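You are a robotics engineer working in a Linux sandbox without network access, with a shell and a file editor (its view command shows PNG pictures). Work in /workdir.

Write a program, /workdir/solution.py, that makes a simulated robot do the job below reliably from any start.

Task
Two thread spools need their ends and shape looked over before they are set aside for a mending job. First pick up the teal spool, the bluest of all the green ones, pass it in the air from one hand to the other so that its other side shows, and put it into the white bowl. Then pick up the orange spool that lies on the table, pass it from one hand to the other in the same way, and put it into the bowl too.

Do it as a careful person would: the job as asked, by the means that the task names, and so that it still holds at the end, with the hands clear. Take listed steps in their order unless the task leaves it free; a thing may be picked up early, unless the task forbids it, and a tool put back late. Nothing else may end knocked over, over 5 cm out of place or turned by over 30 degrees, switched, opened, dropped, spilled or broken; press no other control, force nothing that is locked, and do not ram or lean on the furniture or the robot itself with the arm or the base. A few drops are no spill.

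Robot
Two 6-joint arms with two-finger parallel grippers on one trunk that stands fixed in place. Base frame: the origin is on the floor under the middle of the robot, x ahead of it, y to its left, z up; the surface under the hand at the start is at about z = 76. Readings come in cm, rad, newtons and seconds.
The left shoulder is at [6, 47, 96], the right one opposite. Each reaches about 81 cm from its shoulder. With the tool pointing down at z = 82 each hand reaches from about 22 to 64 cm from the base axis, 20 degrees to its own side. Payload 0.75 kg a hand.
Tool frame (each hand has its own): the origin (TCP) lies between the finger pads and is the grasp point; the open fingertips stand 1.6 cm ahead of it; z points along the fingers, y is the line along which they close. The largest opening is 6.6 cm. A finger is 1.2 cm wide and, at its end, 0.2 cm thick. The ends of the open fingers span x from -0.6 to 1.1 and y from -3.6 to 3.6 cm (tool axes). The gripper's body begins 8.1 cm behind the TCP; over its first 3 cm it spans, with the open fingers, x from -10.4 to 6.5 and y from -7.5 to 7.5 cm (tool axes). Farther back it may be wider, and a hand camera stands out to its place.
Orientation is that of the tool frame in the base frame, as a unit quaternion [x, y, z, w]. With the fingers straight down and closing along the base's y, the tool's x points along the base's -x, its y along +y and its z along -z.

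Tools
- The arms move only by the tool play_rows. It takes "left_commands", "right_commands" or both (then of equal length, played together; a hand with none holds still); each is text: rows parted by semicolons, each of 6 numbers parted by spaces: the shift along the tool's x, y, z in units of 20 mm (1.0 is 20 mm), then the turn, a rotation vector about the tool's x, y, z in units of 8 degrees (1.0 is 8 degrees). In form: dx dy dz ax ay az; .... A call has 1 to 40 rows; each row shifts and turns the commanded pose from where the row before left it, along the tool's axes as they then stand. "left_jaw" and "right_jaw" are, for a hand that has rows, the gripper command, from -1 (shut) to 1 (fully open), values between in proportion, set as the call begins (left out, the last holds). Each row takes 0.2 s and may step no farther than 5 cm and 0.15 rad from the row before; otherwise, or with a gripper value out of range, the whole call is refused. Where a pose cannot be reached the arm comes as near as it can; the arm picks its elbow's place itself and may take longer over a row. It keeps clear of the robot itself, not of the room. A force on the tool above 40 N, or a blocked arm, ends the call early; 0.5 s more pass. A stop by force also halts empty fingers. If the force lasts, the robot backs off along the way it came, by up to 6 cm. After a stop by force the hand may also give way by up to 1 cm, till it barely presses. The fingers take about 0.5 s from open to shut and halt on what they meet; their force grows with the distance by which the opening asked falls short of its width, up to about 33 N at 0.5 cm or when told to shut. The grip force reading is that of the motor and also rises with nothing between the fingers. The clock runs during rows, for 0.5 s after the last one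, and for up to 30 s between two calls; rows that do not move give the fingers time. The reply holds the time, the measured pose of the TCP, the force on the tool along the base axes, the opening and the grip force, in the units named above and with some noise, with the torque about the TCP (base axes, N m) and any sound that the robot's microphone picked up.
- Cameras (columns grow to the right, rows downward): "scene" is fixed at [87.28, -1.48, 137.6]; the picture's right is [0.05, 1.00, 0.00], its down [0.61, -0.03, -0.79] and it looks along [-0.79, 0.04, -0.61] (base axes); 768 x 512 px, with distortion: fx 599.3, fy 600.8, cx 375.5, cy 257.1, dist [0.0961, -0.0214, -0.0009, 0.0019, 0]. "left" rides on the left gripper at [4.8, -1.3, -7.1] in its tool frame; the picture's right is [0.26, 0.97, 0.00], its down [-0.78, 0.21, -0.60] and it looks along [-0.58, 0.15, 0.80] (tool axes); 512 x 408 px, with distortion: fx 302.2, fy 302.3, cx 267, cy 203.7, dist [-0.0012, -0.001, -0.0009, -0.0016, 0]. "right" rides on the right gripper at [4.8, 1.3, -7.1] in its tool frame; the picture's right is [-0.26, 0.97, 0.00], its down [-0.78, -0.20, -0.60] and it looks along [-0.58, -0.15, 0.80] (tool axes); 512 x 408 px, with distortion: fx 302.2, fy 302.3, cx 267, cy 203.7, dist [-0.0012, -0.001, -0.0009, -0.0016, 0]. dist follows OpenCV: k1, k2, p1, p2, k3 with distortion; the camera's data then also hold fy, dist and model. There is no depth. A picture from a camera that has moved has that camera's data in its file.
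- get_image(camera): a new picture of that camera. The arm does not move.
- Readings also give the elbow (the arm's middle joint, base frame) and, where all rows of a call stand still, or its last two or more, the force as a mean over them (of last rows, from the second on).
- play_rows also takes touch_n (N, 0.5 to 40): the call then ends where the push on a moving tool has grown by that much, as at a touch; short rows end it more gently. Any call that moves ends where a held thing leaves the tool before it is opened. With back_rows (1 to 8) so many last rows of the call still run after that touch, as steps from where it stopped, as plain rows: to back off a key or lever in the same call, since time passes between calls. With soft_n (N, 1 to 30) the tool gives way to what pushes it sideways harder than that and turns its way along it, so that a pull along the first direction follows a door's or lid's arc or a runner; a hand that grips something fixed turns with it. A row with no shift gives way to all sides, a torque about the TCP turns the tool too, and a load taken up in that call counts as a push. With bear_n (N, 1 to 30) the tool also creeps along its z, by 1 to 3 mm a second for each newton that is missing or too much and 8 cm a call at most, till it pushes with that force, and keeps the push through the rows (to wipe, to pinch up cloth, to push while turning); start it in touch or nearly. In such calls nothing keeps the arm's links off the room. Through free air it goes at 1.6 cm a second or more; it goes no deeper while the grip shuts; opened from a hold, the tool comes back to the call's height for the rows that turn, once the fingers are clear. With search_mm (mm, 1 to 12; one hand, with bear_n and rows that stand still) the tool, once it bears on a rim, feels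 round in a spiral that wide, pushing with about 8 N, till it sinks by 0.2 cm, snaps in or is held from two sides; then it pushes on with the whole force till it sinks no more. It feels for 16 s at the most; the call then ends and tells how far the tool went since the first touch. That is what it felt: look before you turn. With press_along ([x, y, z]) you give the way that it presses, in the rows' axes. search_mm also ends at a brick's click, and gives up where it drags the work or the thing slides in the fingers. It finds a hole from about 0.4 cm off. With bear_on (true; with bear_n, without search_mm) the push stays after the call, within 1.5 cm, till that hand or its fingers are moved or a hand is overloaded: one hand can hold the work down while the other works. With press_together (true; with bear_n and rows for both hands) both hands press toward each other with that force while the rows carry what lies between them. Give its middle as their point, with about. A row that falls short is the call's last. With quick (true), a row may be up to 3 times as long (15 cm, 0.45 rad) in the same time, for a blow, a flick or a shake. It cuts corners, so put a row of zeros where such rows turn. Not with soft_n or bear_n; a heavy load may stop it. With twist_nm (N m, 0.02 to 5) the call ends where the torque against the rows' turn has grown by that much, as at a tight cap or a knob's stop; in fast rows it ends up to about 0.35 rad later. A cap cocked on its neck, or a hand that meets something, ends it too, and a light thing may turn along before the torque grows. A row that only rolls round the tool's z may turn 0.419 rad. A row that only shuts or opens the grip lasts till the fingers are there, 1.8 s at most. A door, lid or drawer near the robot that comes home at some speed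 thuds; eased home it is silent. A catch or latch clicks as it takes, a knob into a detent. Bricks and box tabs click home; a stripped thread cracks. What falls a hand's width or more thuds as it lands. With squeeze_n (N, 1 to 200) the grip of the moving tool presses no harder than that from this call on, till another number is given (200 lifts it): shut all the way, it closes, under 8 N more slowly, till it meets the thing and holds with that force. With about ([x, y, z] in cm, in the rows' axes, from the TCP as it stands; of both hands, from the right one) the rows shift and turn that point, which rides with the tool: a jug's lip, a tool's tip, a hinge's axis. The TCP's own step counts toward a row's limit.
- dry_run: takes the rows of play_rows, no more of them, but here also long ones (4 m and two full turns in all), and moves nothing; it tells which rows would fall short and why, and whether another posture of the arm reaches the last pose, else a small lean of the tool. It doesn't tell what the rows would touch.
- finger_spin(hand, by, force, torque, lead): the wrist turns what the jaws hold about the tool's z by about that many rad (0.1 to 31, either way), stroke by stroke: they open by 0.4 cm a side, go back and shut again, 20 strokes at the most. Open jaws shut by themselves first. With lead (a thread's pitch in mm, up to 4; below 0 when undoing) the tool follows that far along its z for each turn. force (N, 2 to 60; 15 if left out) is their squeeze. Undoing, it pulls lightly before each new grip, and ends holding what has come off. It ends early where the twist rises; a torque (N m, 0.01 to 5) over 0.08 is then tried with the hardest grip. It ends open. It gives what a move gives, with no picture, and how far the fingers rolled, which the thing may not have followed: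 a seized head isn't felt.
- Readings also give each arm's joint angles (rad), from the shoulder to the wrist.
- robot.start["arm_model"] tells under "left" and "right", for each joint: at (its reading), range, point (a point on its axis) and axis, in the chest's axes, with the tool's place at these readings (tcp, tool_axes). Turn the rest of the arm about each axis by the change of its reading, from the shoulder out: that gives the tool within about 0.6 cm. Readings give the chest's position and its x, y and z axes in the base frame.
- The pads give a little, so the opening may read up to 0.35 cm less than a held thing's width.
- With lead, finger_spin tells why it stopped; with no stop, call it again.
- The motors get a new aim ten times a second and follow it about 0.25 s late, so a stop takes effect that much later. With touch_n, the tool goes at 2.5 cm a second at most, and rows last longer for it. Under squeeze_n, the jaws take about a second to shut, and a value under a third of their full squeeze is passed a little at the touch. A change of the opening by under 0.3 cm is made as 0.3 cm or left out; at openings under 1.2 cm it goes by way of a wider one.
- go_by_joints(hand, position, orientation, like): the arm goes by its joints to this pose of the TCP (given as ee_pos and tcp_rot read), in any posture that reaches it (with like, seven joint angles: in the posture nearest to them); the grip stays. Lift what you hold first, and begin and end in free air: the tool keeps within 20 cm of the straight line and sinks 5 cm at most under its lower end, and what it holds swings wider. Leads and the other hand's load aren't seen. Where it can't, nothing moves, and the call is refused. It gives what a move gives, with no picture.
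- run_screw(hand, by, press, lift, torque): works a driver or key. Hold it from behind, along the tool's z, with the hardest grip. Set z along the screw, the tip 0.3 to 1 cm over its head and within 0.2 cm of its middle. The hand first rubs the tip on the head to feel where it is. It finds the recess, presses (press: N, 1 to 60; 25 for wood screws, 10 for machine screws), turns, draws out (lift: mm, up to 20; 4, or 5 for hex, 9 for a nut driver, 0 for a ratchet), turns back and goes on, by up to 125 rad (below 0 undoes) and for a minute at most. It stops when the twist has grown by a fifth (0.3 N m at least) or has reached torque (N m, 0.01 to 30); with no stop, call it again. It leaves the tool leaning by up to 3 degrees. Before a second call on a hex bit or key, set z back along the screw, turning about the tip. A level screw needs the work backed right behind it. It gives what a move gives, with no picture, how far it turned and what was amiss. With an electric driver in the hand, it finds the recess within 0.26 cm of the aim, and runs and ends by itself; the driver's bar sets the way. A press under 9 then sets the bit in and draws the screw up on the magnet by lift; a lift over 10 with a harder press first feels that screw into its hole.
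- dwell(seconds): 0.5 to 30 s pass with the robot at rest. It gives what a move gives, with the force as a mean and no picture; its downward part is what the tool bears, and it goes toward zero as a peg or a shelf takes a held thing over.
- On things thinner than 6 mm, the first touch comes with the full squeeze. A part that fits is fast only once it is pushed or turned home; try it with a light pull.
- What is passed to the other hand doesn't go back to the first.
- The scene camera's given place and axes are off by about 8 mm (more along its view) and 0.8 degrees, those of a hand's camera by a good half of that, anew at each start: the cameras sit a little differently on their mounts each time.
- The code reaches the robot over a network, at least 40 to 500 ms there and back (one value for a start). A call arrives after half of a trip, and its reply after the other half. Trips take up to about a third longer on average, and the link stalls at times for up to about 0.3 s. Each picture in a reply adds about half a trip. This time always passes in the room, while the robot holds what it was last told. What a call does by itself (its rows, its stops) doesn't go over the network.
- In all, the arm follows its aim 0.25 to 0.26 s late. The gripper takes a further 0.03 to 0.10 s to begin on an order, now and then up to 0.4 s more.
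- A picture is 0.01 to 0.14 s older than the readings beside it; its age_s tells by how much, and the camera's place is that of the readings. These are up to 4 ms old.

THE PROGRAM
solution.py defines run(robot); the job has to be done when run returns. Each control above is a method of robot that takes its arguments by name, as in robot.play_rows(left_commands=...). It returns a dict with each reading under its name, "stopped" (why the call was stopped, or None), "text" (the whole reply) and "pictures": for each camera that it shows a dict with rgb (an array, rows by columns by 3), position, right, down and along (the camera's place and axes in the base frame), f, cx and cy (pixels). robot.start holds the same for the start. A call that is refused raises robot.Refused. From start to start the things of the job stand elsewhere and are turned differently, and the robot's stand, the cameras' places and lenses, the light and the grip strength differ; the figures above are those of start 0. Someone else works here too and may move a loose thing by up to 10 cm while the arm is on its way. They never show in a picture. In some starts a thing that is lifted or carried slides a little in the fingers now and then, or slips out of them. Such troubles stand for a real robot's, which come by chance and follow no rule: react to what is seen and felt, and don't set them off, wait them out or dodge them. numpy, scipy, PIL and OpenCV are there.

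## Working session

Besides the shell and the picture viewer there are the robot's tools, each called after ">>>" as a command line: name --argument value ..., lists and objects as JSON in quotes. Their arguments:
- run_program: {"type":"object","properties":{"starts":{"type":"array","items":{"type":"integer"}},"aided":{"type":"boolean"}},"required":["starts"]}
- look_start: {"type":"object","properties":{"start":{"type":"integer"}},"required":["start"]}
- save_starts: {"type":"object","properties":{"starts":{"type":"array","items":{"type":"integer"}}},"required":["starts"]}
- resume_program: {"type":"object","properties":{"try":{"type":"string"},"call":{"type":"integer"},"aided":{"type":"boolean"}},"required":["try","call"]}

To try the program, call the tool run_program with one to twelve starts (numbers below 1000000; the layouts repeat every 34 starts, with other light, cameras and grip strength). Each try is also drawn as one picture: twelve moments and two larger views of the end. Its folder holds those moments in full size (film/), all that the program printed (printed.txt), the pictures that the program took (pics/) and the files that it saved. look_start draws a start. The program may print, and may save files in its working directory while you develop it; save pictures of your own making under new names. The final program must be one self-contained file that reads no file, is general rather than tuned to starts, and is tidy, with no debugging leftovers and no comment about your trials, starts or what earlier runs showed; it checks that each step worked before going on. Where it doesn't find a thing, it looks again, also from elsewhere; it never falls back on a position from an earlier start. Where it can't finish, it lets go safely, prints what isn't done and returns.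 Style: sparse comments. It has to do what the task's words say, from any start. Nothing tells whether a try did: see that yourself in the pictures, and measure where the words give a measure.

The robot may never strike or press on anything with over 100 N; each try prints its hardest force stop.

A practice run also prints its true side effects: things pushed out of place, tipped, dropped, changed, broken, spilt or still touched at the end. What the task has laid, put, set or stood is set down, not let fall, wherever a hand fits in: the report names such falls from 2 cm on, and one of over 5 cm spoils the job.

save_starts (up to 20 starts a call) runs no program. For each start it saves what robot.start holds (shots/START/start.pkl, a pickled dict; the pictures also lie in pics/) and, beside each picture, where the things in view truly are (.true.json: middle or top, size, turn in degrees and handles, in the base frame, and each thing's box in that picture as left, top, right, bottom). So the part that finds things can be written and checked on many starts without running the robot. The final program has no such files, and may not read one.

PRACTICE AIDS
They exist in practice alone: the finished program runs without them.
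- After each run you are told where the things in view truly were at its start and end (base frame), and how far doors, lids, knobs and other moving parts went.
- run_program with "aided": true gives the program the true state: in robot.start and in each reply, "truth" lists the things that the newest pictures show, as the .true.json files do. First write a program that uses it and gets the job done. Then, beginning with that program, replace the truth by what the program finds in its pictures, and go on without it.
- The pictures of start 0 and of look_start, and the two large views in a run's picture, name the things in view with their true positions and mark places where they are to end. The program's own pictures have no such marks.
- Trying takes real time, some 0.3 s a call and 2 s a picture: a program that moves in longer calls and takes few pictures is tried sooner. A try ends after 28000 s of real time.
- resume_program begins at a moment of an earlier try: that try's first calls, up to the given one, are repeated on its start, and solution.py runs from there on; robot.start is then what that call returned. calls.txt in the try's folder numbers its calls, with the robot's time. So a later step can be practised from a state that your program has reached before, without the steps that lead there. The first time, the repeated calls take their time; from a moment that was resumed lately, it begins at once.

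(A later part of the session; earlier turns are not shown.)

```bash
cd /workdir && ls && cat build.sh && wc -l src/*.py solution.py dev/final_v1.py && sed -n 1,400p src/d_hand.py
```

```text
__pycache__
build.sh
dev
pics
runs
shots
solution.py
src
src_bak1
src_bak2
src_bak3
start0
#!/bin/bash
# usage: build.sh dev|final
cd /workdir
if [ "$1" = final ]; then cat src/[a-y]_*.py | grep -v '# DEV$' > solution.py; else cat src/[a-z]_*.py > solution.py; fi
python3 -m py_compile solution.py && wc -l solution.py
   111 src/a_head.py
   228 src/b_vision.py
    76 src/c_bowl.py
   239 src/d_hand.py
   143 src/e_plan.py
   338 src/f_job.py
   133 src/z_dev.py
  1268 solution.py
  1120 dev/final_v1.py
  3656 total
# ---------------------------------------------------------------- moving

def legs(knots):
    """Split a joint path so that a stretched arm first rises and then sinks.

    Were its shoulder and elbow to turn against each other, their friction would read as a push and stop it.
    """
    stretched = np.flatnonzero(knots[:, 2] < STRETCHED_ELBOW)
    if not len(stretched):
        return [knots]
    first, last = max(stretched[0] - 1, 0), min(stretched[-1] + 1, len(knots) - 1)
    change = (knots[last] - knots[first])[1:3]
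    if change.min() > 0.003 or change.max() < -0.003:
        return [knots]
    lift = np.abs(change) / 2 + 0.003
    top = (knots[first] + knots[last]) / 2 + [0, -lift[0], -lift[1], 0, lift.sum(), 0]
    return [np.vstack([knots[:first + 1], top]), np.vstack([top, knots[last:]])]


class Hand:
    """An arm with its gripper and camera.

    The soft joints stop short of their command, so each is told to go farther by its slack.
    """

    def __init__(self, robot, side, readings):
        self.robot, self.side, self.readings = robot, side, readings
        self.outward = 1 if side == "left" else -1
        model = robot.start["arm_model"][side]
        chest, chest_axes = np.array(robot.start["chest position"]), np.array(robot.start["chest axes"])
        self.real = np.linalg.norm(model["axis"], axis=1) > 0.5
        self.zero = np.array(model["at"])[self.real]
        self.limits = (np.array(model["range"])[self.real] + [0.05, -0.05]).T
        self.limits[0, 2] = MIN_ELBOW
        self.pivots = chest + np.array(model["point"])[self.real] @ chest_axes
        self.hinges = np.array([unit(axis @ chest_axes) for axis in np.array(model["axis"])[self.real]])
        self.tool = (chest + model["tcp"] @ chest_axes,
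                     Rotation.from_matrix((model["tool_axes"] @ chest_axes).T).as_matrix())
        self.slack = np.array(JOINT_SLACK)
        self.command, self.aim = self.pose, self.joints
        self.shut = False

        picture = robot.start["pictures"][side]
        self.white = white_point(picture["rgb"])
        position, axes = camera_pose(picture)
        self.mount = self.to_tool(position), self.pose[1].T @ axes
        self.calibrated = False
        self.calibrate(picture)

    @property
    def pose(self):
        return (np.array(self.readings[f"{self.side}_ee_pos"]),
                Rotation.from_quat(self.readings[f"{self.side}_tcp_rot"]).as_matrix())

    @property
    def joints(self):
        return np.array(self.readings[f"{self.side}_joint angles"])[self.real]

    @property
    def opening(self):
        return self.readings[f"{self.side}_opening"]

    @property
    def push(self):
        return self.readings[f"{self.side}_wrist_force"][2]

    def to_tool(self, point):
        position, axes = self.pose
        return (point - position) @ axes

    def holds(self, spool):
        return self.shut and -0.9 < self.opening - 2 * spool.radius < 0.5

    def calibrate(self, picture):
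        mount = fit_mount(View(picture, self.white, self.mount), self.opening / 2)
        if mount is not None:
            self.mount, self.calibrated = mount, True

    def look(self):
        picture = self.robot.get_image(camera=self.side)["pictures"][self.side]
        if not self.calibrated and not self.shut:
            self.calibrate(picture)
        position, axes = self.pose
        return View(picture, self.white, (position + axes @ self.mount[0], axes @ self.mount[1]))

    def forward(self, joints):
        """The tool's position and axes at these joint angles, and the Jacobian."""
        rotation, shift, hinges, pivots = np.eye(3), np.zeros(3), [], []
        for hinge, pivot, step in zip(self.hinges, self.pivots, turn(self.hinges * (joints - self.zero)[:, None])):
            hinges.append(rotation @ hinge)
            pivots.append(rotation @ pivot + shift)
            rotation = rotation @ step
            shift = pivots[-1] - rotation @ pivot
        position = rotation @ self.tool[0] + shift
        return position, rotation @ self.tool[1], np.hstack([np.cross(hinges, position - pivots) / 20, hinges]).T

    def solve(self, pose, joints):
        """Joint angles near the given ones that reach the pose, or None; the last one may pass its limits."""
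        for _ in range(40):
            position, axes, jacobian = self.forward(joints)
            error = np.r_[(pose[0] - position) / 20, axes @ turn_between(axes, pose[1])]
            if np.linalg.norm(error) < 3e-4:
                return joints
            step = jacobian.T @ np.linalg.solve(jacobian @ jacobian.T + 1e-3 * np.eye(6), error)
            joints = joints + step * min(1, 0.4 / np.abs(step).max())
            joints[:5] = np.clip(joints, *self.limits)[:5]
        return None

    def posture(self, pose):
        """Joint angles for a pose with the elbow up, or None."""
        sideways = abs(pose[1][2, 2]) < 0.4
        for roll in (0.0, 2.2, -2.2):
            joints = self.solve(pose, np.array([0.7, 0.7, 1.4, 2.0 if sideways else 0.0, 1.2, roll]))
            if joints is not None and joints[4] > 0.25 and np.all(np.clip(joints, *self.limits) == joints):
                return joints
        return None

    def span(self, positions, axes):
        """The way from the shoulder to the wrist."""
        return positions - WRIST_TO_TCP * axes[:, 2] - self.pivots[1]

    def strain(self, positions, axes):
        """A cost for how far the arm has to stretch to reach these poses."""
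        stretch = np.linalg.norm(self.span(positions, axes), axis=-1)
        return 0.04 * np.maximum(stretch - EASY_REACH, 0) ** 2 + 10 * np.maximum(stretch - REACH, 0)

    def play(self, aims, **options):
        """Send joint aims as rows."""
        rows = []
        for aim in aims:
            position, axes, _ = self.forward(aim)
            count = int(max(np.linalg.norm(position - self.command[0]) / 4.5,
                            np.linalg.norm(turn_between(self.command[1], axes)) / 0.135)) + 1
            for joints in np.linspace(self.aim, aim, count + 1)[1:]:
                position, axes, _ = self.forward(joints)
                row = np.r_[(position - self.command[0]) @ self.command[1] / 2,
                            np.degrees(turn_between(self.command[1], axes)) / 8]
                rows.append(" ".join(f"{value:.5f}" for value in row))
                self.command, self.aim = (position, axes), joints
        for first in range(0, len(rows), 40):
            self.send("; ".join(rows[first:first + 40]), **options)

    def send(self, rows, **options):
        try:
            self.readings.update(self.robot.play_rows(**{f"{self.side}_commands": rows}, **options))
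            trouble = self.readings["stopped"]
        except self.robot.Refused as refusal:
            trouble = str(refusal)
        if trouble:
            self.resync()
            raise Failure(f"the {self.side} hand was stopped ({trouble})")

    def resync(self):
        """Make the commanded pose known again after a call that ended early."""
        self.command, self.aim = self.pose, self.joints
        try:
            self.readings.update(self.robot.go_by_joints(
                hand=self.side, position=self.readings[f"{self.side}_ee_pos"],
                orientation=self.readings[f"{self.side}_tcp_rot"], like=self.readings[f"{self.side}_joint angles"]))
        except self.robot.Refused:
            pass

    def eased(self, knots, pace):
        """Joint angles row by row, about pace cm apart and closer at both ends."""
        poses = [self.forward(joints)[:2] for joints in knots]
        steps = [max(np.linalg.norm(b[0] - a[0]) / pace, np.linalg.norm(turn_between(a[1], b[1])) / 0.12) + 1e-6
                 for a, b in zip(poses, poses[1:])]
        along = np.r_[0, np.cumsum(steps)]
        speed = np.r_[0.3, 0.7, np.ones(int(along[-1])), 0.6, 0.25]
        marks = np.cumsum(speed) / speed.sum() * along[-1]
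        return np.column_stack([np.interp(marks, along, column) for column in knots.T])

    def follow(self, knots, pace):
        """Go through joint angles, and learn the slack from where the joints come to rest."""
        knots = np.clip(knots, *self.limits)
        path = np.vstack([self.eased(leg, pace) for leg in legs(knots)])
        way, last, aims = np.zeros(6), knots[0], []
        for joints in path:
            moving = np.abs(joints - last) > 0.002
            way, last = np.where(moving, np.sign(joints - last), way), np.where(moving, joints, last)
            aims.append(np.where(way == 0, self.aim, joints + np.where(way > 0, self.slack[1], self.slack[0])))
        self.play(aims)

        miss = np.clip(knots[-1] - self.joints, -0.02, 0.02) * (way != 0)
        self.slack += miss * np.where(way == [[-1], [1]], 0.8, 0.4)
        self.slack = np.clip(self.slack, np.array(JOINT_SLACK) - 0.025, np.array(JOINT_SLACK) + 0.025)
        self.slack[1] = np.maximum(self.slack[1], self.slack[0])

    def move(self, pose, pace=1.5):
        """Go to a pose, or as near as the arm's length allows, in a straight line."""
        position, axes, _ = self.forward(self.joints)
        span = self.span(*pose)
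        shift = pose[0] - position - span * max(1 - FULL_REACH / np.linalg.norm(span), 0)
        swing, knots = turn_between(axes, pose[1]), [self.joints]
        count = 1 + int(np.linalg.norm(shift) / 1.5 + np.linalg.norm(swing) / 0.1)
        for share in np.arange(1, count + 1) / count:
            knots.append(self.solve((position + share * shift, axes @ turn(share * swing)), knots[-1]))
            if knots[-1] is None:
                raise Failure(f"the {self.side} hand can't reach there")
        self.follow(knots, pace)

    def travel(self, pose):
        """Go to a pose through free air, in a straight line but turning the way that the joints allow."""
        goal = self.posture(pose)
        if goal is None:
            raise Failure(f"the {self.side} hand can't reach there")
        line = np.linspace(self.forward(self.joints)[0], pose[0], 20)
        knots = [self.solve((position, self.forward(joints)[1]), joints)
                 for position, joints in zip(line, np.linspace(self.joints, goal, 20))]
        self.follow([joints for joints in knots if joints is not None], 3.5)

    def lower(self, pose):
        """Go down to a pose in short steps; where the hand is borne up before that, stay just above."""
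        self.move((pose[0] + 1.5 * UP, pose[1]), 1.0)
        friction = self.push
        for height in (1.0, 0.5, 0.0):
            self.move((pose[0] + height * UP, pose[1]), 0.6)
            note('lower', height, self.pose[0] - pose[0] - height * UP)  # DEV
            if self.pose[0][2] - pose[0][2] - height > (0.33 if self.push > friction + 2.5 else 0.7):
                self.move((self.pose[0] + 0.3 * UP, pose[1]), 0.6)
                return

    def back_off(self, distance, pace=1.5):
        self.move(shifted(self.pose, [0, 0, -distance]), pace)

    def grip(self, opening):
        self.shut = opening == 0
        self.send("0 0 0 0 0 0", **{f"{self.side}_jaw": 2 * min(opening / MAX_OPENING, 1) - 1})

    def take(self, spool):
        """Shut the fingers, and open them again unless they have the spool and nothing else."""
        before = self.opening
        self.grip(0)
        if not self.holds(spool) or self.opening > 2 * spool.radius + 0.1:
            width = self.opening
            self.grip(before)
            raise Failure(f"the {self.side} fingers closed to {width:.1f} cm, which isn't its width")
```

```bash
cd /workdir && cat src/a_head.py src/e_plan.py
```

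```text
"""Pass the teal spool, then the orange one, from hand to hand and lay them in the white bowl.

Lengths are in cm and angles in rad. A pose is a pair (position, rotation matrix).
"""
import itertools
from collections import namedtuple
from functools import partial

import cv2
import numpy as np
from scipy.ndimage import map_coordinates
from scipy.optimize import least_squares
from scipy.spatial.transform import Rotation

TABLE_Z = 76.0
BASE_PLATE_X, BASE_PLATE_Z = 22.0, 85.0
UP = np.array([0.0, 0.0, 1.0])
DOWNWARD = np.diag([-1.0, 1.0, -1.0])

# Radius and half length of the wound thread, and the band of hues that it may show.
Spool = namedtuple("Spool", "name radius half hues")
TEAL = Spool("teal spool", 1.75, 2.33, (110, 185))
ORANGE = Spool("orange spool", 1.43, 2.25, (10, 40))
SPOOL_EDGE = 0.2
SPOOL_GIVE = 0.7
CORE_HALF = 2.9
TEAL_HUE = 156
LEAST_TEAL_HUE = 147

BOWL_RADIUS = 5.9
BOWL_HEIGHT = 5.0
RIM_Z = TABLE_Z + BOWL_HEIGHT
BOWL_LIP = 0.3
# Radii of the bowl's inside and their heights.
BOWL_PROFILE = ([2.4, 3.8, 4.6, 5.1, 5.45, 5.65], [0.75, 1.15, 1.7, 2.6, 3.85, 5.1])

# How far each joint trails its command when it turns down, and up.
JOINT_SLACK = [[-0.003, -0.028, -0.012, -0.003, -0.007, -0.003], [0.003, 0.015, 0.009, 0.004, 0.007, 0.004]]
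MIN_ELBOW = 0.3
STRETCHED_ELBOW = 1.1
WRIST_TO_TCP = 20.0
EASY_REACH, REACH, FULL_REACH = 54.0, 58.6, 60.0

MAX_OPENING = 6.6
PAD_X = 0.33
# Three outline edges of a finger in the tool frame; y counts from its pad outward.
FINGER_EDGES = np.array([[[0.874, 0.301, 1.6], [1.512, 1.604, -1.5]],
                         [[0.8, 0.0, 1.6], [-0.05, 0.0, 1.6]],
                         [[-0.092, 0.0, 1.6], [-1.733, 0.448, -3.0]]])

HOVER = np.array([2.5, 0.0, -11.0])
MEETING_Z = 93.0
TAKER_LEAN = 10
LIFT = 9.0
OVERLOOK = np.array([2.0, 0.0, -9.0])
RELEASE_GAP = 0.65
RELEASE_HEIGHT = 0.2
ATTEMPTS = 10

# A spool as seen: its middle, its axis and its hue.
Sight = namedtuple("Sight", "centre axis hue")
# How a hand takes a spool: its lean, how far from the middle, and how far ahead of the TCP the axis lies.
Grip = namedtuple("Grip", "lean offset depth opening")


class Failure(Exception):
    """A step that didn't work."""


def unit(v):
    v = np.asarray(v, float)
    return v / np.linalg.norm(v)


def turn(vector):
    return Rotation.from_rotvec(vector).as_matrix()


def turn_between(a, b):
    """Rotation vector, in the axes of a, that takes a to b."""
    return Rotation.from_matrix(a.T @ b).as_rotvec()


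def frame(x, z):
    """Rotation with this x axis and a z axis as near to z as that allows."""
    x = unit(x)
    y = unit(np.cross(z, x))
    return np.column_stack([x, y, np.cross(x, y)])


def across(axis):
    return frame(axis, np.eye(3)[np.argmin(np.abs(axis))])[:, 1:].T


def shifted(pose, shift):
    return pose[0] + pose[1] @ shift, pose[1]


def heading(angle):
    return np.array([np.cos(angle), np.sin(angle), 0.0])


def sample(image, pixels):
    return map_coordinates(image, [pixels[..., 1], pixels[..., 0]], order=1, cval=np.nan)


def tame(residuals):
    """Residuals of a fit with the pull of outliers taken away."""
    return np.sign(residuals) * np.sqrt(np.log1p(residuals ** 2))


# ---------------------------------------------------------------- planning

def hand_points(opening):
    """Points on the outside of the fingers and of the gripper's body, in the tool frame."""
    fingers = [(x, side * (opening / 2 + 0.3 + 0.42 * back), 1.6 - back)
               for back in (0, 0.7, 1.4, 2.1, 2.8, 3.5, 4.2, 5, 6, 7.5) for side in (-1, 1)
               for x in (-0.09 - 0.36 * back, 0.87 + 0.21 * back)]
    body = [(x, side * y, z) for side in (-1, 1) for x, y, z in (
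        (-10.4, 3.5, -8.1), (-6.5, 3.5, -8.1), (-2.5, 7.5, -8.1), (2.5, 7.5, -8.1), (6.5, 2.5, -7), (6.5, 0, -7))]
    return np.array(fingers + body)


def swept_points(spool, opening):
    """Points in the space that the fingertips pass through beside the spool, in the tool frame."""
    return np.array([(x, side * y, 1.6 - back) for back in (0.3, 1.0, 1.7) for side in (-1, 1)
                     for x in (-0.7, -0.2, 0.3, 0.8, 1.3)
                     for y in np.linspace(spool.radius + 0.3, opening / 2 + 0.6 + 0.2 * back, 5)])


def ground(points, bowl, contents, margin, give=0.0):
    """Height of what lies under each point, with the bowl's wall thickened by margin and spools thinned by give."""
    near_robot = points[..., 0] < BASE_PLATE_X
    points = points - bowl
    radius = np.hypot(points[..., 0], points[..., 1])
    height = np.interp(radius + margin, *BOWL_PROFILE) * (radius < BOWL_RADIUS + margin) - BOWL_HEIGHT
    for spool, sight in contents.items():
        local = (points - sight.centre) @ frame(sight.axis * [1, 1, 0], UP)
        along, aside = np.abs(local[..., 0]), np.abs(local[..., 1]) + give
        girth = np.where(along < spool.half, spool.radius, 0.7 * (along < CORE_HALF))
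        top = sight.centre[2] + np.sqrt(np.maximum(girth ** 2 - aside ** 2, 0))
        height = np.where(aside < girth, np.maximum(height, top), height)
    return np.where(near_robot, BASE_PLATE_Z, bowl[2] + height)


def overlaps(points, bowl, contents, inside):
    """How deep points go into what lies under them and, from outside, how far into the bowl's side."""
    if inside:
        return np.max(ground(points, bowl, contents, 0.5) - points[:, 2]), 0
    floor = np.where(points[:, 0] < BASE_PLATE_X, BASE_PLATE_Z, TABLE_Z)
    sideways = BOWL_RADIUS + 0.9 - np.linalg.norm((points - bowl)[:, :2], axis=1)
    return np.max(floor - points[:, 2]), max(np.minimum(sideways, RIM_Z + 0.2 - points[:, 2]).max(), 0)


def lean(roll, pitch):
    """Turn of the tool in degrees; a positive pitch leans the hand over the end that it holds."""
    return turn(np.radians([0, -pitch, 0])) @ turn(np.radians([roll, 0, 0]))


def grip_pose(sight, approach, grip):
    axes = frame(sight.axis, approach) @ grip.lean
    return sight.centre + grip.offset * sight.axis - axes @ [PAD_X, 0, grip.depth], axes


def plan_pick(hand, spool, sight, bowl, contents, tried, clutter=None):
    """The best way to take a lying spool by one end: (cost, sight with its axis toward that end, grip)."""
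    bowl = np.r_[bowl[:2], RIM_Z]
    inside = np.linalg.norm((sight.centre - bowl)[:2]) < BOWL_RADIUS
    level = TABLE_Z + spool.radius + BOWL_PROFILE[1][0] * inside
    line_of_sight = np.linspace(hand.mount[0], [1.5, 0, 0.5], 8)
    tried = [(old, grip) for old, grip in tried if np.linalg.norm((old.centre - sight.centre)[:2]) < 4.5]
    options = []
    for way, room in itertools.product((1, -1), (2.4, 1.3, 0.8)):
        turned, opening = sight._replace(axis=way * sight.axis), 2 * spool.radius + room
        outline, swept = np.vstack([hand_points(opening), line_of_sight]), swept_points(spool, opening)
        doubt = 2 / room + sum(0.7 + 1.5 * (old.axis @ turned.axis > 0) + (grip.opening == opening)
                               for old, grip in tried)
        for pitch, roll in itertools.product(range(-30, 50, 5), range(-20, 25, 5)):
            grip = Grip(lean(roll, pitch), 1.4, 1.9 - spool.radius, opening)
            position, axes = grip_pose(turned, -UP, grip)
            strain = hand.strain(position + np.array([0 * UP, LIFT * UP, axes @ HOVER]), axes).max()
            if strain > 3:
                continue
            body = position + outline @ axes.T + (level - sight.centre[2]) * UP
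            sunk, shove = overlaps(body - 0.15 * UP, bowl, contents, inside)
            rise = np.clip(sunk, 0, 0.5)
            cost = (doubt + strain + max(pitch, -2 * pitch) / 25 + abs(roll) / 15 + 2 * rise + 5 * shove
                    + 3 * np.clip(sunk - rise, 0, 3) + 0.2 * np.linalg.norm(turn_between(hand.pose[1], axes)))
            if clutter:
                cost += 30 * clutter(position + swept @ axes.T)
            options.append((cost, turned, grip._replace(depth=grip.depth + rise)))
    for cost, turned, grip in sorted(options, key=lambda option: option[0]):
        if all(hand.posture(shifted(grip_pose(turned, -UP, grip), shift)) is not None for shift in (0 * UP, HOVER)):
            return cost, turned, grip
    return np.inf, None, None


def plan_meeting(giver, held, place):
    """The giver's pose at the hand-over, the spool's axis toward its free end, and the taker's way in.

    Both arms share the spool's slant in the fingers; a steep one is taken up by pointing them downward.
    """
    slant = np.arcsin(-held.axis[2])
    skew = -giver.outward * (slant + np.radians(TAKER_LEAN)) / 2
    setting = turn([0, np.pi / 2 * (slant > 0.95), 0]) @ turn(skew * UP)
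    axis, approach = setting[:, 0], giver.outward * setting[:, 1]
    axes = frame(-axis, -approach) @ frame(held.axis, UP).T
    return (place - axes @ held.centre, axes), axis, approach


def plan_release(hand, spool, held, bowl, contents, axes=None):
    """The tool's pose that brings the held spool lowest in the bowl with the fingers free to open."""
    angles = np.linspace(0, 2 * np.pi, 12, endpoint=False)
    ring = np.column_stack([np.cos(angles), np.sin(angles)]) @ across(held.axis)
    fingers = hand_points(2 * spool.radius + RELEASE_GAP) - held.centre
    points = np.vstack([fingers] + [0.6 * ring[::3] + end * CORE_HALF * held.axis for end in (-1, 1)]
                       + [spool.radius * ring + along * held.axis
                          for along in np.linspace(-1, 1, 5) * (spool.half - SPOOL_EDGE / 2)])
    # The held spool may nudge the other one aside, but the fingers have to stay clear of it.
    give = np.where(np.arange(len(points)) < len(fingers), -0.1, SPOOL_GIVE)
    if axes is None:
        step, attitudes = 0.4, [turn(np.radians([0, 0, yaw])) @ DOWNWARD @ lean(roll, pitch) for yaw, roll, pitch in
                                itertools.product(range(0, 360, 15), range(-24, 25, 8), range(-50, 51, 10))]
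    else:
        step, attitudes = 0.15, [axes]
    ticks = np.arange(-3.6, 3.7, step)
    spots = bowl + np.array([(x, y, 0) for x in ticks for y in ticks if np.hypot(x, y) < 3.7])
    options = []
    for axes in attitudes:
        aside = unit(np.cross(UP, axes @ held.axis))
        if contents:
            # Side by side, a second spool can't come to rest on top of the first.
            askew = max(abs(aside @ sight.axis) for sight in contents.values())
            placing = 6 * askew ** 2 + 0.15 * np.abs((spots - bowl) @ np.cross(aside, UP))
        else:
            askew = 0
            wanted = bowl + 1.1 * aside * np.sign(aside[1] * hand.outward)
            placing = 0.6 * np.linalg.norm(spots - wanted, axis=1) + 0.5 * (1 - abs(aside[1]))
        if askew > 0.5 and len(attitudes) > 1:
            continue
        body = points @ axes.T
        heights = np.max(ground(spots[:, None] + body, bowl, contents, 0.3, give) - body[:, 2], axis=1)
        positions = np.column_stack([spots[:, :2], heights + RELEASE_HEIGHT]) - axes @ held.centre
        steepness = max(abs(axes[2] @ held.axis) - 0.65, 0)
        cost = (heights + placing + 12 * steepness + 0.8 * np.arccos(np.clip(-axes[2, 2], -1, 1)) + 0.2 * axes[0, 0]
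                + np.maximum(hand.strain(positions + 6 * UP, axes), hand.strain(bowl + axes @ OVERLOOK, axes)))
        options.append((cost.min(), (positions[cost.argmin()], axes)))
    for _, pose in sorted(options, key=lambda option: option[0])[:40]:
        places = (pose[0], np.r_[pose[0][:2], bowl[2] + 4], bowl + pose[1] @ OVERLOOK)
        if len(attitudes) == 1 or all(hand.posture((place, pose[1])) is not None for place in places):
            return pose
    raise Failure(f"the {hand.side} hand can't reach into the bowl")
```

```bash
cd /workdir && cat src/f_job.py
```

```text
# ---------------------------------------------------------------- the job

def on_table(point):
    return 20 < point[0] < 72 and abs(point[1]) < 45


def close_in(hand, sight, find, aim, stations):
    """Bring the open fingers round a spool, looking at each station till the hand stands right."""
    for shift, tolerance in stations:
        for attempt in range(5):
            hand.move(shifted(aim(sight), shift), 1.0)
            seen = find(hand.look(), sight)
            if seen is None:
                raise Failure("it isn't where it was")
            sight = seen._replace(axis=seen.axis * np.sign(seen.axis @ sight.axis))
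            miss = hand.to_tool(shifted(aim(sight), shift)[0])
            note('station', shift, 'miss', miss, 'centre', sight.centre, 'axis', sight.axis @ hand.pose[1], 'hue %.0f' % sight.hue)  # DEV
            if np.all(np.abs(miss) < np.array(tolerance) * (1 + 0.25 * attempt)):
                break
            if not np.any(shift) and miss[2] > (0.7 if attempt else 1.1):
                raise Failure(f"something is in the way of the {hand.side} fingers")
        else:
            raise Failure(f"the {hand.side} hand didn't settle at it")


class Job:
    def __init__(self, robot):
        self.robot = robot
        readings = dict(robot.start)
        self.hands = [Hand(robot, side, readings) for side in ("left", "right")]
        self.white = white_point(robot.start["pictures"]["scene"]["rgb"])
        self.teal_hue = TEAL_HUE
        self.bowl = None
        # The spools in the bowl, placed from the middle of its rim.
        self.contents = {}
        # The hand that the current spool has been passed to, and whether that has set it down in the bowl.
        self.taker = None
        self.laid = False
        # What has been tried with it, so that a failure isn't repeated.
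        self.picks = {}
        self.meetings = self.snags = 0

    def other(self, hand):
        return self.hands[hand is self.hands[0]]

    def park(self, hand):
        place = np.array([31, 36 * hand.outward, 98])
        if np.linalg.norm(hand.pose[0] - place) > 4:
            hand.travel((place, DOWNWARD))

    def scene(self):
        picture = self.robot.get_image(camera="scene")["pictures"]["scene"]
        return View(picture, self.white, camera_pose(picture))

    def views(self):
        """The table from one place after another."""
        yield self.scene()
        for hand in self.hands:
            self.park(hand)
        yield self.scene()
        for hand in self.hands:
            for x, y, yaw in ((27, 8, 0), (36, 18, -50 * hand.outward)):
                hand.travel((np.array([x, y * hand.outward, 102]), turn(np.radians([0, 0, yaw])) @ DOWNWARD))
                yield hand.look()
            self.park(hand)

    def search_bowl(self):
        for view in self.views():
            bowl = find_bowl(view, [38, 0], 24, 0.08, 0.48)
            if bowl is not None:
                self.bowl = view.on_level(view.project(bowl), RIM_Z)[0]
                note('bowl from afar', self.bowl)  # DEV
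                return
        raise Failure("the bowl wasn't found")

    def search(self, spool):
        """Look till the spool is seen; a green one of doubtful hue is compared with all other views."""
        sights = []
        for view in self.views():
            sight = find_lying(view, spool, on_table, np.linalg.norm(view.position - [45, 0, TABLE_Z]))
            note('search', sight)  # DEV
            if sight is not None:
                centre = view.on_level(view.project(sight.centre), TABLE_Z + spool.radius)[0]
                sights.append(sight._replace(centre=centre))
                if spool is not TEAL or sight.hue > self.teal_hue - 2:
                    break
        if not sights:
            raise Failure("it wasn't found")
        bluest = max(sights, key=lambda sight: sight.hue)
        if spool is TEAL:
            self.teal_hue = bluest.hue
        return next(sight for sight in sights if np.linalg.norm(sight.centre - bluest.centre) < 7)

    def confirm_hold(self, hand, spool):
        if not hand.holds(spool):
            raise Failure(f"it isn't in the {hand.side} hand")

    def in_hand(self, hand, spool, view=None):
        """The held spool in the hand's tool frame."""
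        self.confirm_hold(hand, spool)
        position, axes = hand.pose
        slants = [axes[:, 0], axes @ unit([1, 0, -2])]
        sight = find_held(view or hand.look(), spool, position + axes @ [-0.8, 0, 0.9], slants, 3)
        if sight is None:
            raise Failure(f"it can't be made out in the {hand.side} hand")
        note('in hand', hand.side, hand.to_tool(sight.centre), sight.axis @ axes, hand.opening)  # DEV
        return Sight(hand.to_tool(sight.centre) * [1, 0, 1], unit(sight.axis @ axes * [1, 0, 1]), sight.hue)

    def choose_hand(self, spool, sight):
        """The hand that picks the spool up, with its plan; once passed, the taker where that can reach it."""
        for hands in ([self.taker] if self.taker else [], self.hands):
            plans = []
            for hand in hands:
                cost, turned, grip = plan_pick(hand, spool, sight, self.bowl, self.contents, self.picks[hand])
                if grip is not None:
                    plans.append((cost + 0.12 * max(self.bowl[1] * hand.outward, 0), hand, turned, grip))
            note('plans', [(p[1].side, round(float(p[0]), 2)) for p in plans])  # DEV
            if plans:
                return min(plans, key=lambda plan: plan[0])[1:]
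        raise Failure("it lies out of reach")

    def pick(self, spool, sight):
        hand, sight, grip = self.choose_hand(spool, sight)
        self.laid = False
        if hand is not self.taker:
            self.taker = None
        tried = self.picks[hand]
        self.picks[hand] = tried + [(sight, grip)]
        self.park(self.other(hand))
        hand.grip(MAX_OPENING)
        hand.travel(shifted(grip_pose(sight, -UP, grip), HOVER))

        def find(view, known, leeway=2.5):
            near = lambda point: np.linalg.norm((point - known.centre)[:2]) < leeway
            return find_lying(view, spool, near, np.linalg.norm(view.position - known.centre), known.centre[2])

        view = hand.look()
        seen = find(view, sight, 11)
        note('hover', hand.side, seen)  # DEV
        if seen is None:
            raise Failure("it isn't where it was")
        # A small shift is the cameras' disagreement, which holds for the bowl too.
        shift = seen.centre - sight.centre
        bowl = self.bowl + shift * (np.linalg.norm(shift[:2]) < 4.5)
        _, sight, grip = plan_pick(hand, spool, seen, bowl, self.contents, tried, clutter_around(view, spool, seen))
        if grip is None:
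            raise Failure("it lies out of reach")
        self.picks[hand] = tried + [(sight, grip)]
        note('grip', np.degrees(turn_between(np.eye(3), grip.lean)), grip.depth, grip.opening, sight.axis, 'cost %.2f' % _)  # DEV

        aim = lambda sight: grip_pose(sight, -UP, grip)
        position, axes = shifted(aim(sight), HOVER)
        if np.linalg.norm(turn_between(hand.pose[1], axes)) > 0.4 or np.linalg.norm(position - hand.pose[0]) > 4:
            hand.travel((position, axes))
        hand.grip(grip.opening)
        close_in(hand, sight, find, aim, [([0.5, 0, -4.2], [1.2, 0.7, 1.2]), ([0, 0, 0], [0.3, 0.6, 0.3])])
        hand.take(spool)
        self.picks[hand] = []
        hand.move((hand.pose[0] + LIFT * UP, hand.pose[1]))
        self.confirm_hold(hand, spool)
        return hand

    def pass_over(self, spool, giver):
        """The hands meet face to face, each at one end of the spool."""
        taker = self.other(giver)
        place = np.array([np.clip(self.bowl[0] + 9, 41, 47), 0, MEETING_Z])
        held = self.in_hand(giver, spool)
        for _ in range(3):
            pose, axis, approach = plan_meeting(giver, held, place)
            giver.travel(pose)
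            before, held = held, self.in_hand(giver, spool)
            if held.axis @ before.axis > 0.97:
                break

        def aim(sight):
            free = (FINGER_EDGES[2, 0] - held.centre) @ held.axis
            grip = Grip(lean(0, TAKER_LEAN), np.clip(2.4 + 0.2 * self.meetings - free, 1.2, 1.8), 0.3, MAX_OPENING)
            return grip_pose(sight, approach, grip)

        def find(view, known, leeway=2.5):
            self.confirm_hold(giver, spool)
            return find_held(view, spool, known.centre, [known.axis], leeway)

        sight = Sight(place, axis, held.hue)
        taker.grip(MAX_OPENING)
        taker.travel(shifted(aim(sight), [3, 0, -12]))
        sight = find(taker.look(), sight, 10)
        note('standoff', sight)  # DEV
        if sight is None:
            raise Failure(f"the {taker.side} hand doesn't see it")
        close_in(taker, sight, find, aim, [([0.6, 0, -4.5], [0.5, 0.8, 1.0]), ([0, 0, 0], [0.3, 0.4, 0.35])])
        self.meetings += 1
        taker.take(spool)
        note('both', giver.opening, taker.opening)  # DEV
        self.taker = taker
        giver.grip(MAX_OPENING)
        self.confirm_hold(taker, spool)
        giver.back_off(8)

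    def spot_bowl(self, view, reach, *clarity):
        bowl = find_bowl(view, self.bowl, reach, min(1.0 / (view.position[2] - RIM_Z), 0.12), *clarity)
        note('bowl seen', bowl)  # DEV
        if bowl is None:
            raise Failure("the bowl isn't where it was")
        return bowl

    def see_bowl(self, view, reach):
        """Take the bowl and what lies in it from a hand's view."""
        self.bowl = self.spot_bowl(view, reach, 0.12)
        for spool, sight in self.contents.items():
            self.contents[spool] = self.in_bowl(view, spool) or sight

    def in_bowl(self, view, spool):
        depth = BOWL_HEIGHT - BOWL_PROFILE[1][0] - spool.radius
        within = lambda point: np.linalg.norm((point - self.bowl)[:2]) < BOWL_RADIUS - 1
        sight = find_lying(view, spool, within, np.linalg.norm(view.position - self.bowl) + depth,
                           self.bowl[2] - depth, 0.7, 0.7)
        note('in bowl', spool.name, sight and (sight.centre - self.bowl, sight.axis, round(sight.hue)))  # DEV
        return sight and sight._replace(centre=np.r_[(sight.centre - self.bowl)[:2], -depth])

    def let_go(self, hand, spool):
        """Open and draw back; what comes along is set down again and taken hold of anew."""
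        self.confirm_hold(hand, spool)
        pose = hand.pose
        hand.grip(2 * spool.radius + RELEASE_GAP)
        self.laid = True
        before = bearing(hand.look(), spool)
        hand.back_off(3.5, 0.6)
        change = np.linalg.norm(bearing(hand.look(), spool) - before)
        note('came free by %.3f' % change, hand.opening)  # DEV
        if change < 0.05:
            self.snags += 1
            hand.move(pose, 0.6)
            hand.grip(0)
            raise Failure("it didn't come free of the fingers")
        hand.back_off(3)
        hand.grip(MAX_OPENING)

    def put(self, spool, hand):
        self.park(self.other(hand))
        plan = partial(plan_release, hand, spool)
        axes = plan(self.in_hand(hand, spool), self.bowl, self.contents)[1]
        hand.travel(shifted((self.bowl, axes), OVERLOOK))
        view = hand.look()
        held = self.in_hand(hand, spool, view)
        self.see_bowl(view, 12)

        position, axes = plan(held, self.bowl, self.contents)
        hand.travel((np.r_[position[:2], self.bowl[2] + 4], axes))
        view = hand.look()
        held = self.in_hand(hand, spool, view)
        self.see_bowl(view, 3)

        position, axes = plan(held, self.bowl, self.contents, axes)
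        note('release at', position + axes @ held.centre - self.bowl, 'x', axes[:, 0], 'z', axes[:, 2])  # DEV
        hand.move((np.r_[position[:2], self.bowl[2] + 3.5], axes), 1.0)
        hand.lower((position + 0.6 * self.snags * UP, axes))
        self.spot_bowl(hand.look(), 2, 0.19, 0.35)
        self.let_go(hand, spool)
        released = Sight(position + axes @ held.centre - self.bowl, axes @ held.axis, held.hue)

        hand.move(shifted((self.bowl, axes), OVERLOOK))
        view = hand.look()
        self.see_bowl(view, 4)
        if not shows_in_bowl(view, spool, self.bowl):
            raise Failure("it isn't seen in the bowl")
        self.contents[spool] = self.in_bowl(view, spool) or released

    def holder(self, spool):
        return next((hand for hand in [self.taker, *self.hands] if hand and hand.holds(spool)), None)

    def regroup(self, spool):
        """After a step that failed: free the hands from the table, the bowl and each other."""
        holder = self.holder(spool)
        for hand in sorted(self.hands, key=lambda hand: hand is holder):
            position, axes = hand.pose
            low = position[2] < TABLE_Z + 10
            if hand is not holder:
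                if hand.shut and hand.opening > 0.3:
                    hand.grip(2 * spool.radius + 1)
                if low or (axes[2, 2] > -0.7 and abs(position[1]) < 8):
                    hand.back_off(8)
            elif low:
                hand.move((position + 8 * UP, axes))

    def bring(self, spool):
        """Pick, pass and put one spool, taking up again where a step fails."""
        self.taker, self.laid, self.meetings, self.snags = None, False, 0, 0
        self.picks = {hand: [] for hand in self.hands}
        holders = []
        for attempt in range(ATTEMPTS):
            try:
                if attempt:
                    self.regroup(spool)
                self.search_bowl()
                holders.append(self.holder(spool))
                if holders[-3:] == holders[-1:] * 3:
                    # This hold leads nowhere, so take a new one.
                    self.set_aside(spool)
                    holders.append(None)
                holder = holders[-1]
                if holder is None:
                    sight = self.search(spool)
                    if self.laid and np.linalg.norm((sight.centre - self.bowl)[:2]) < BOWL_RADIUS:
                        self.contents[spool] = sight._replace(centre=sight.centre - self.bowl)
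                        return True
                    holder = self.pick(spool, sight)
                if self.taker is None:
                    self.pass_over(spool, holder)
                self.put(spool, self.taker)
                return True
            except Failure as failure:
                print(f"{spool.name}: {failure}")
        return False

    def set_aside(self, spool):
        """Lay a spool that is still held on the table, to the hand's side of the bowl."""
        hand = self.holder(spool)
        if hand is not None:
            self.park(self.other(hand))
            place = np.array([36, hand.outward * max(22, hand.outward * self.bowl[1] + 14), TABLE_Z + spool.radius])
            hand.travel((place + 12 * UP, DOWNWARD))
            hand.lower((place + UP, DOWNWARD))
            hand.grip(MAX_OPENING)
            hand.back_off(10)


def run(robot):
    job = Job(robot)
    left_to_do = list(itertools.dropwhile(job.bring, (TEAL, ORANGE)))
    for spool in left_to_do:
        print(f"Not done: the {spool.name} hasn't been passed over and put into the bowl.")
    endings = [partial(step, spool) for spool in left_to_do[:1] for step in (job.regroup, job.set_aside)]
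    for ending in endings + [partial(job.park, hand) for hand in job.hands]:
        try:
            ending()
        except Failure as failure:
            print(f"While clearing the hands: {failure}")
```

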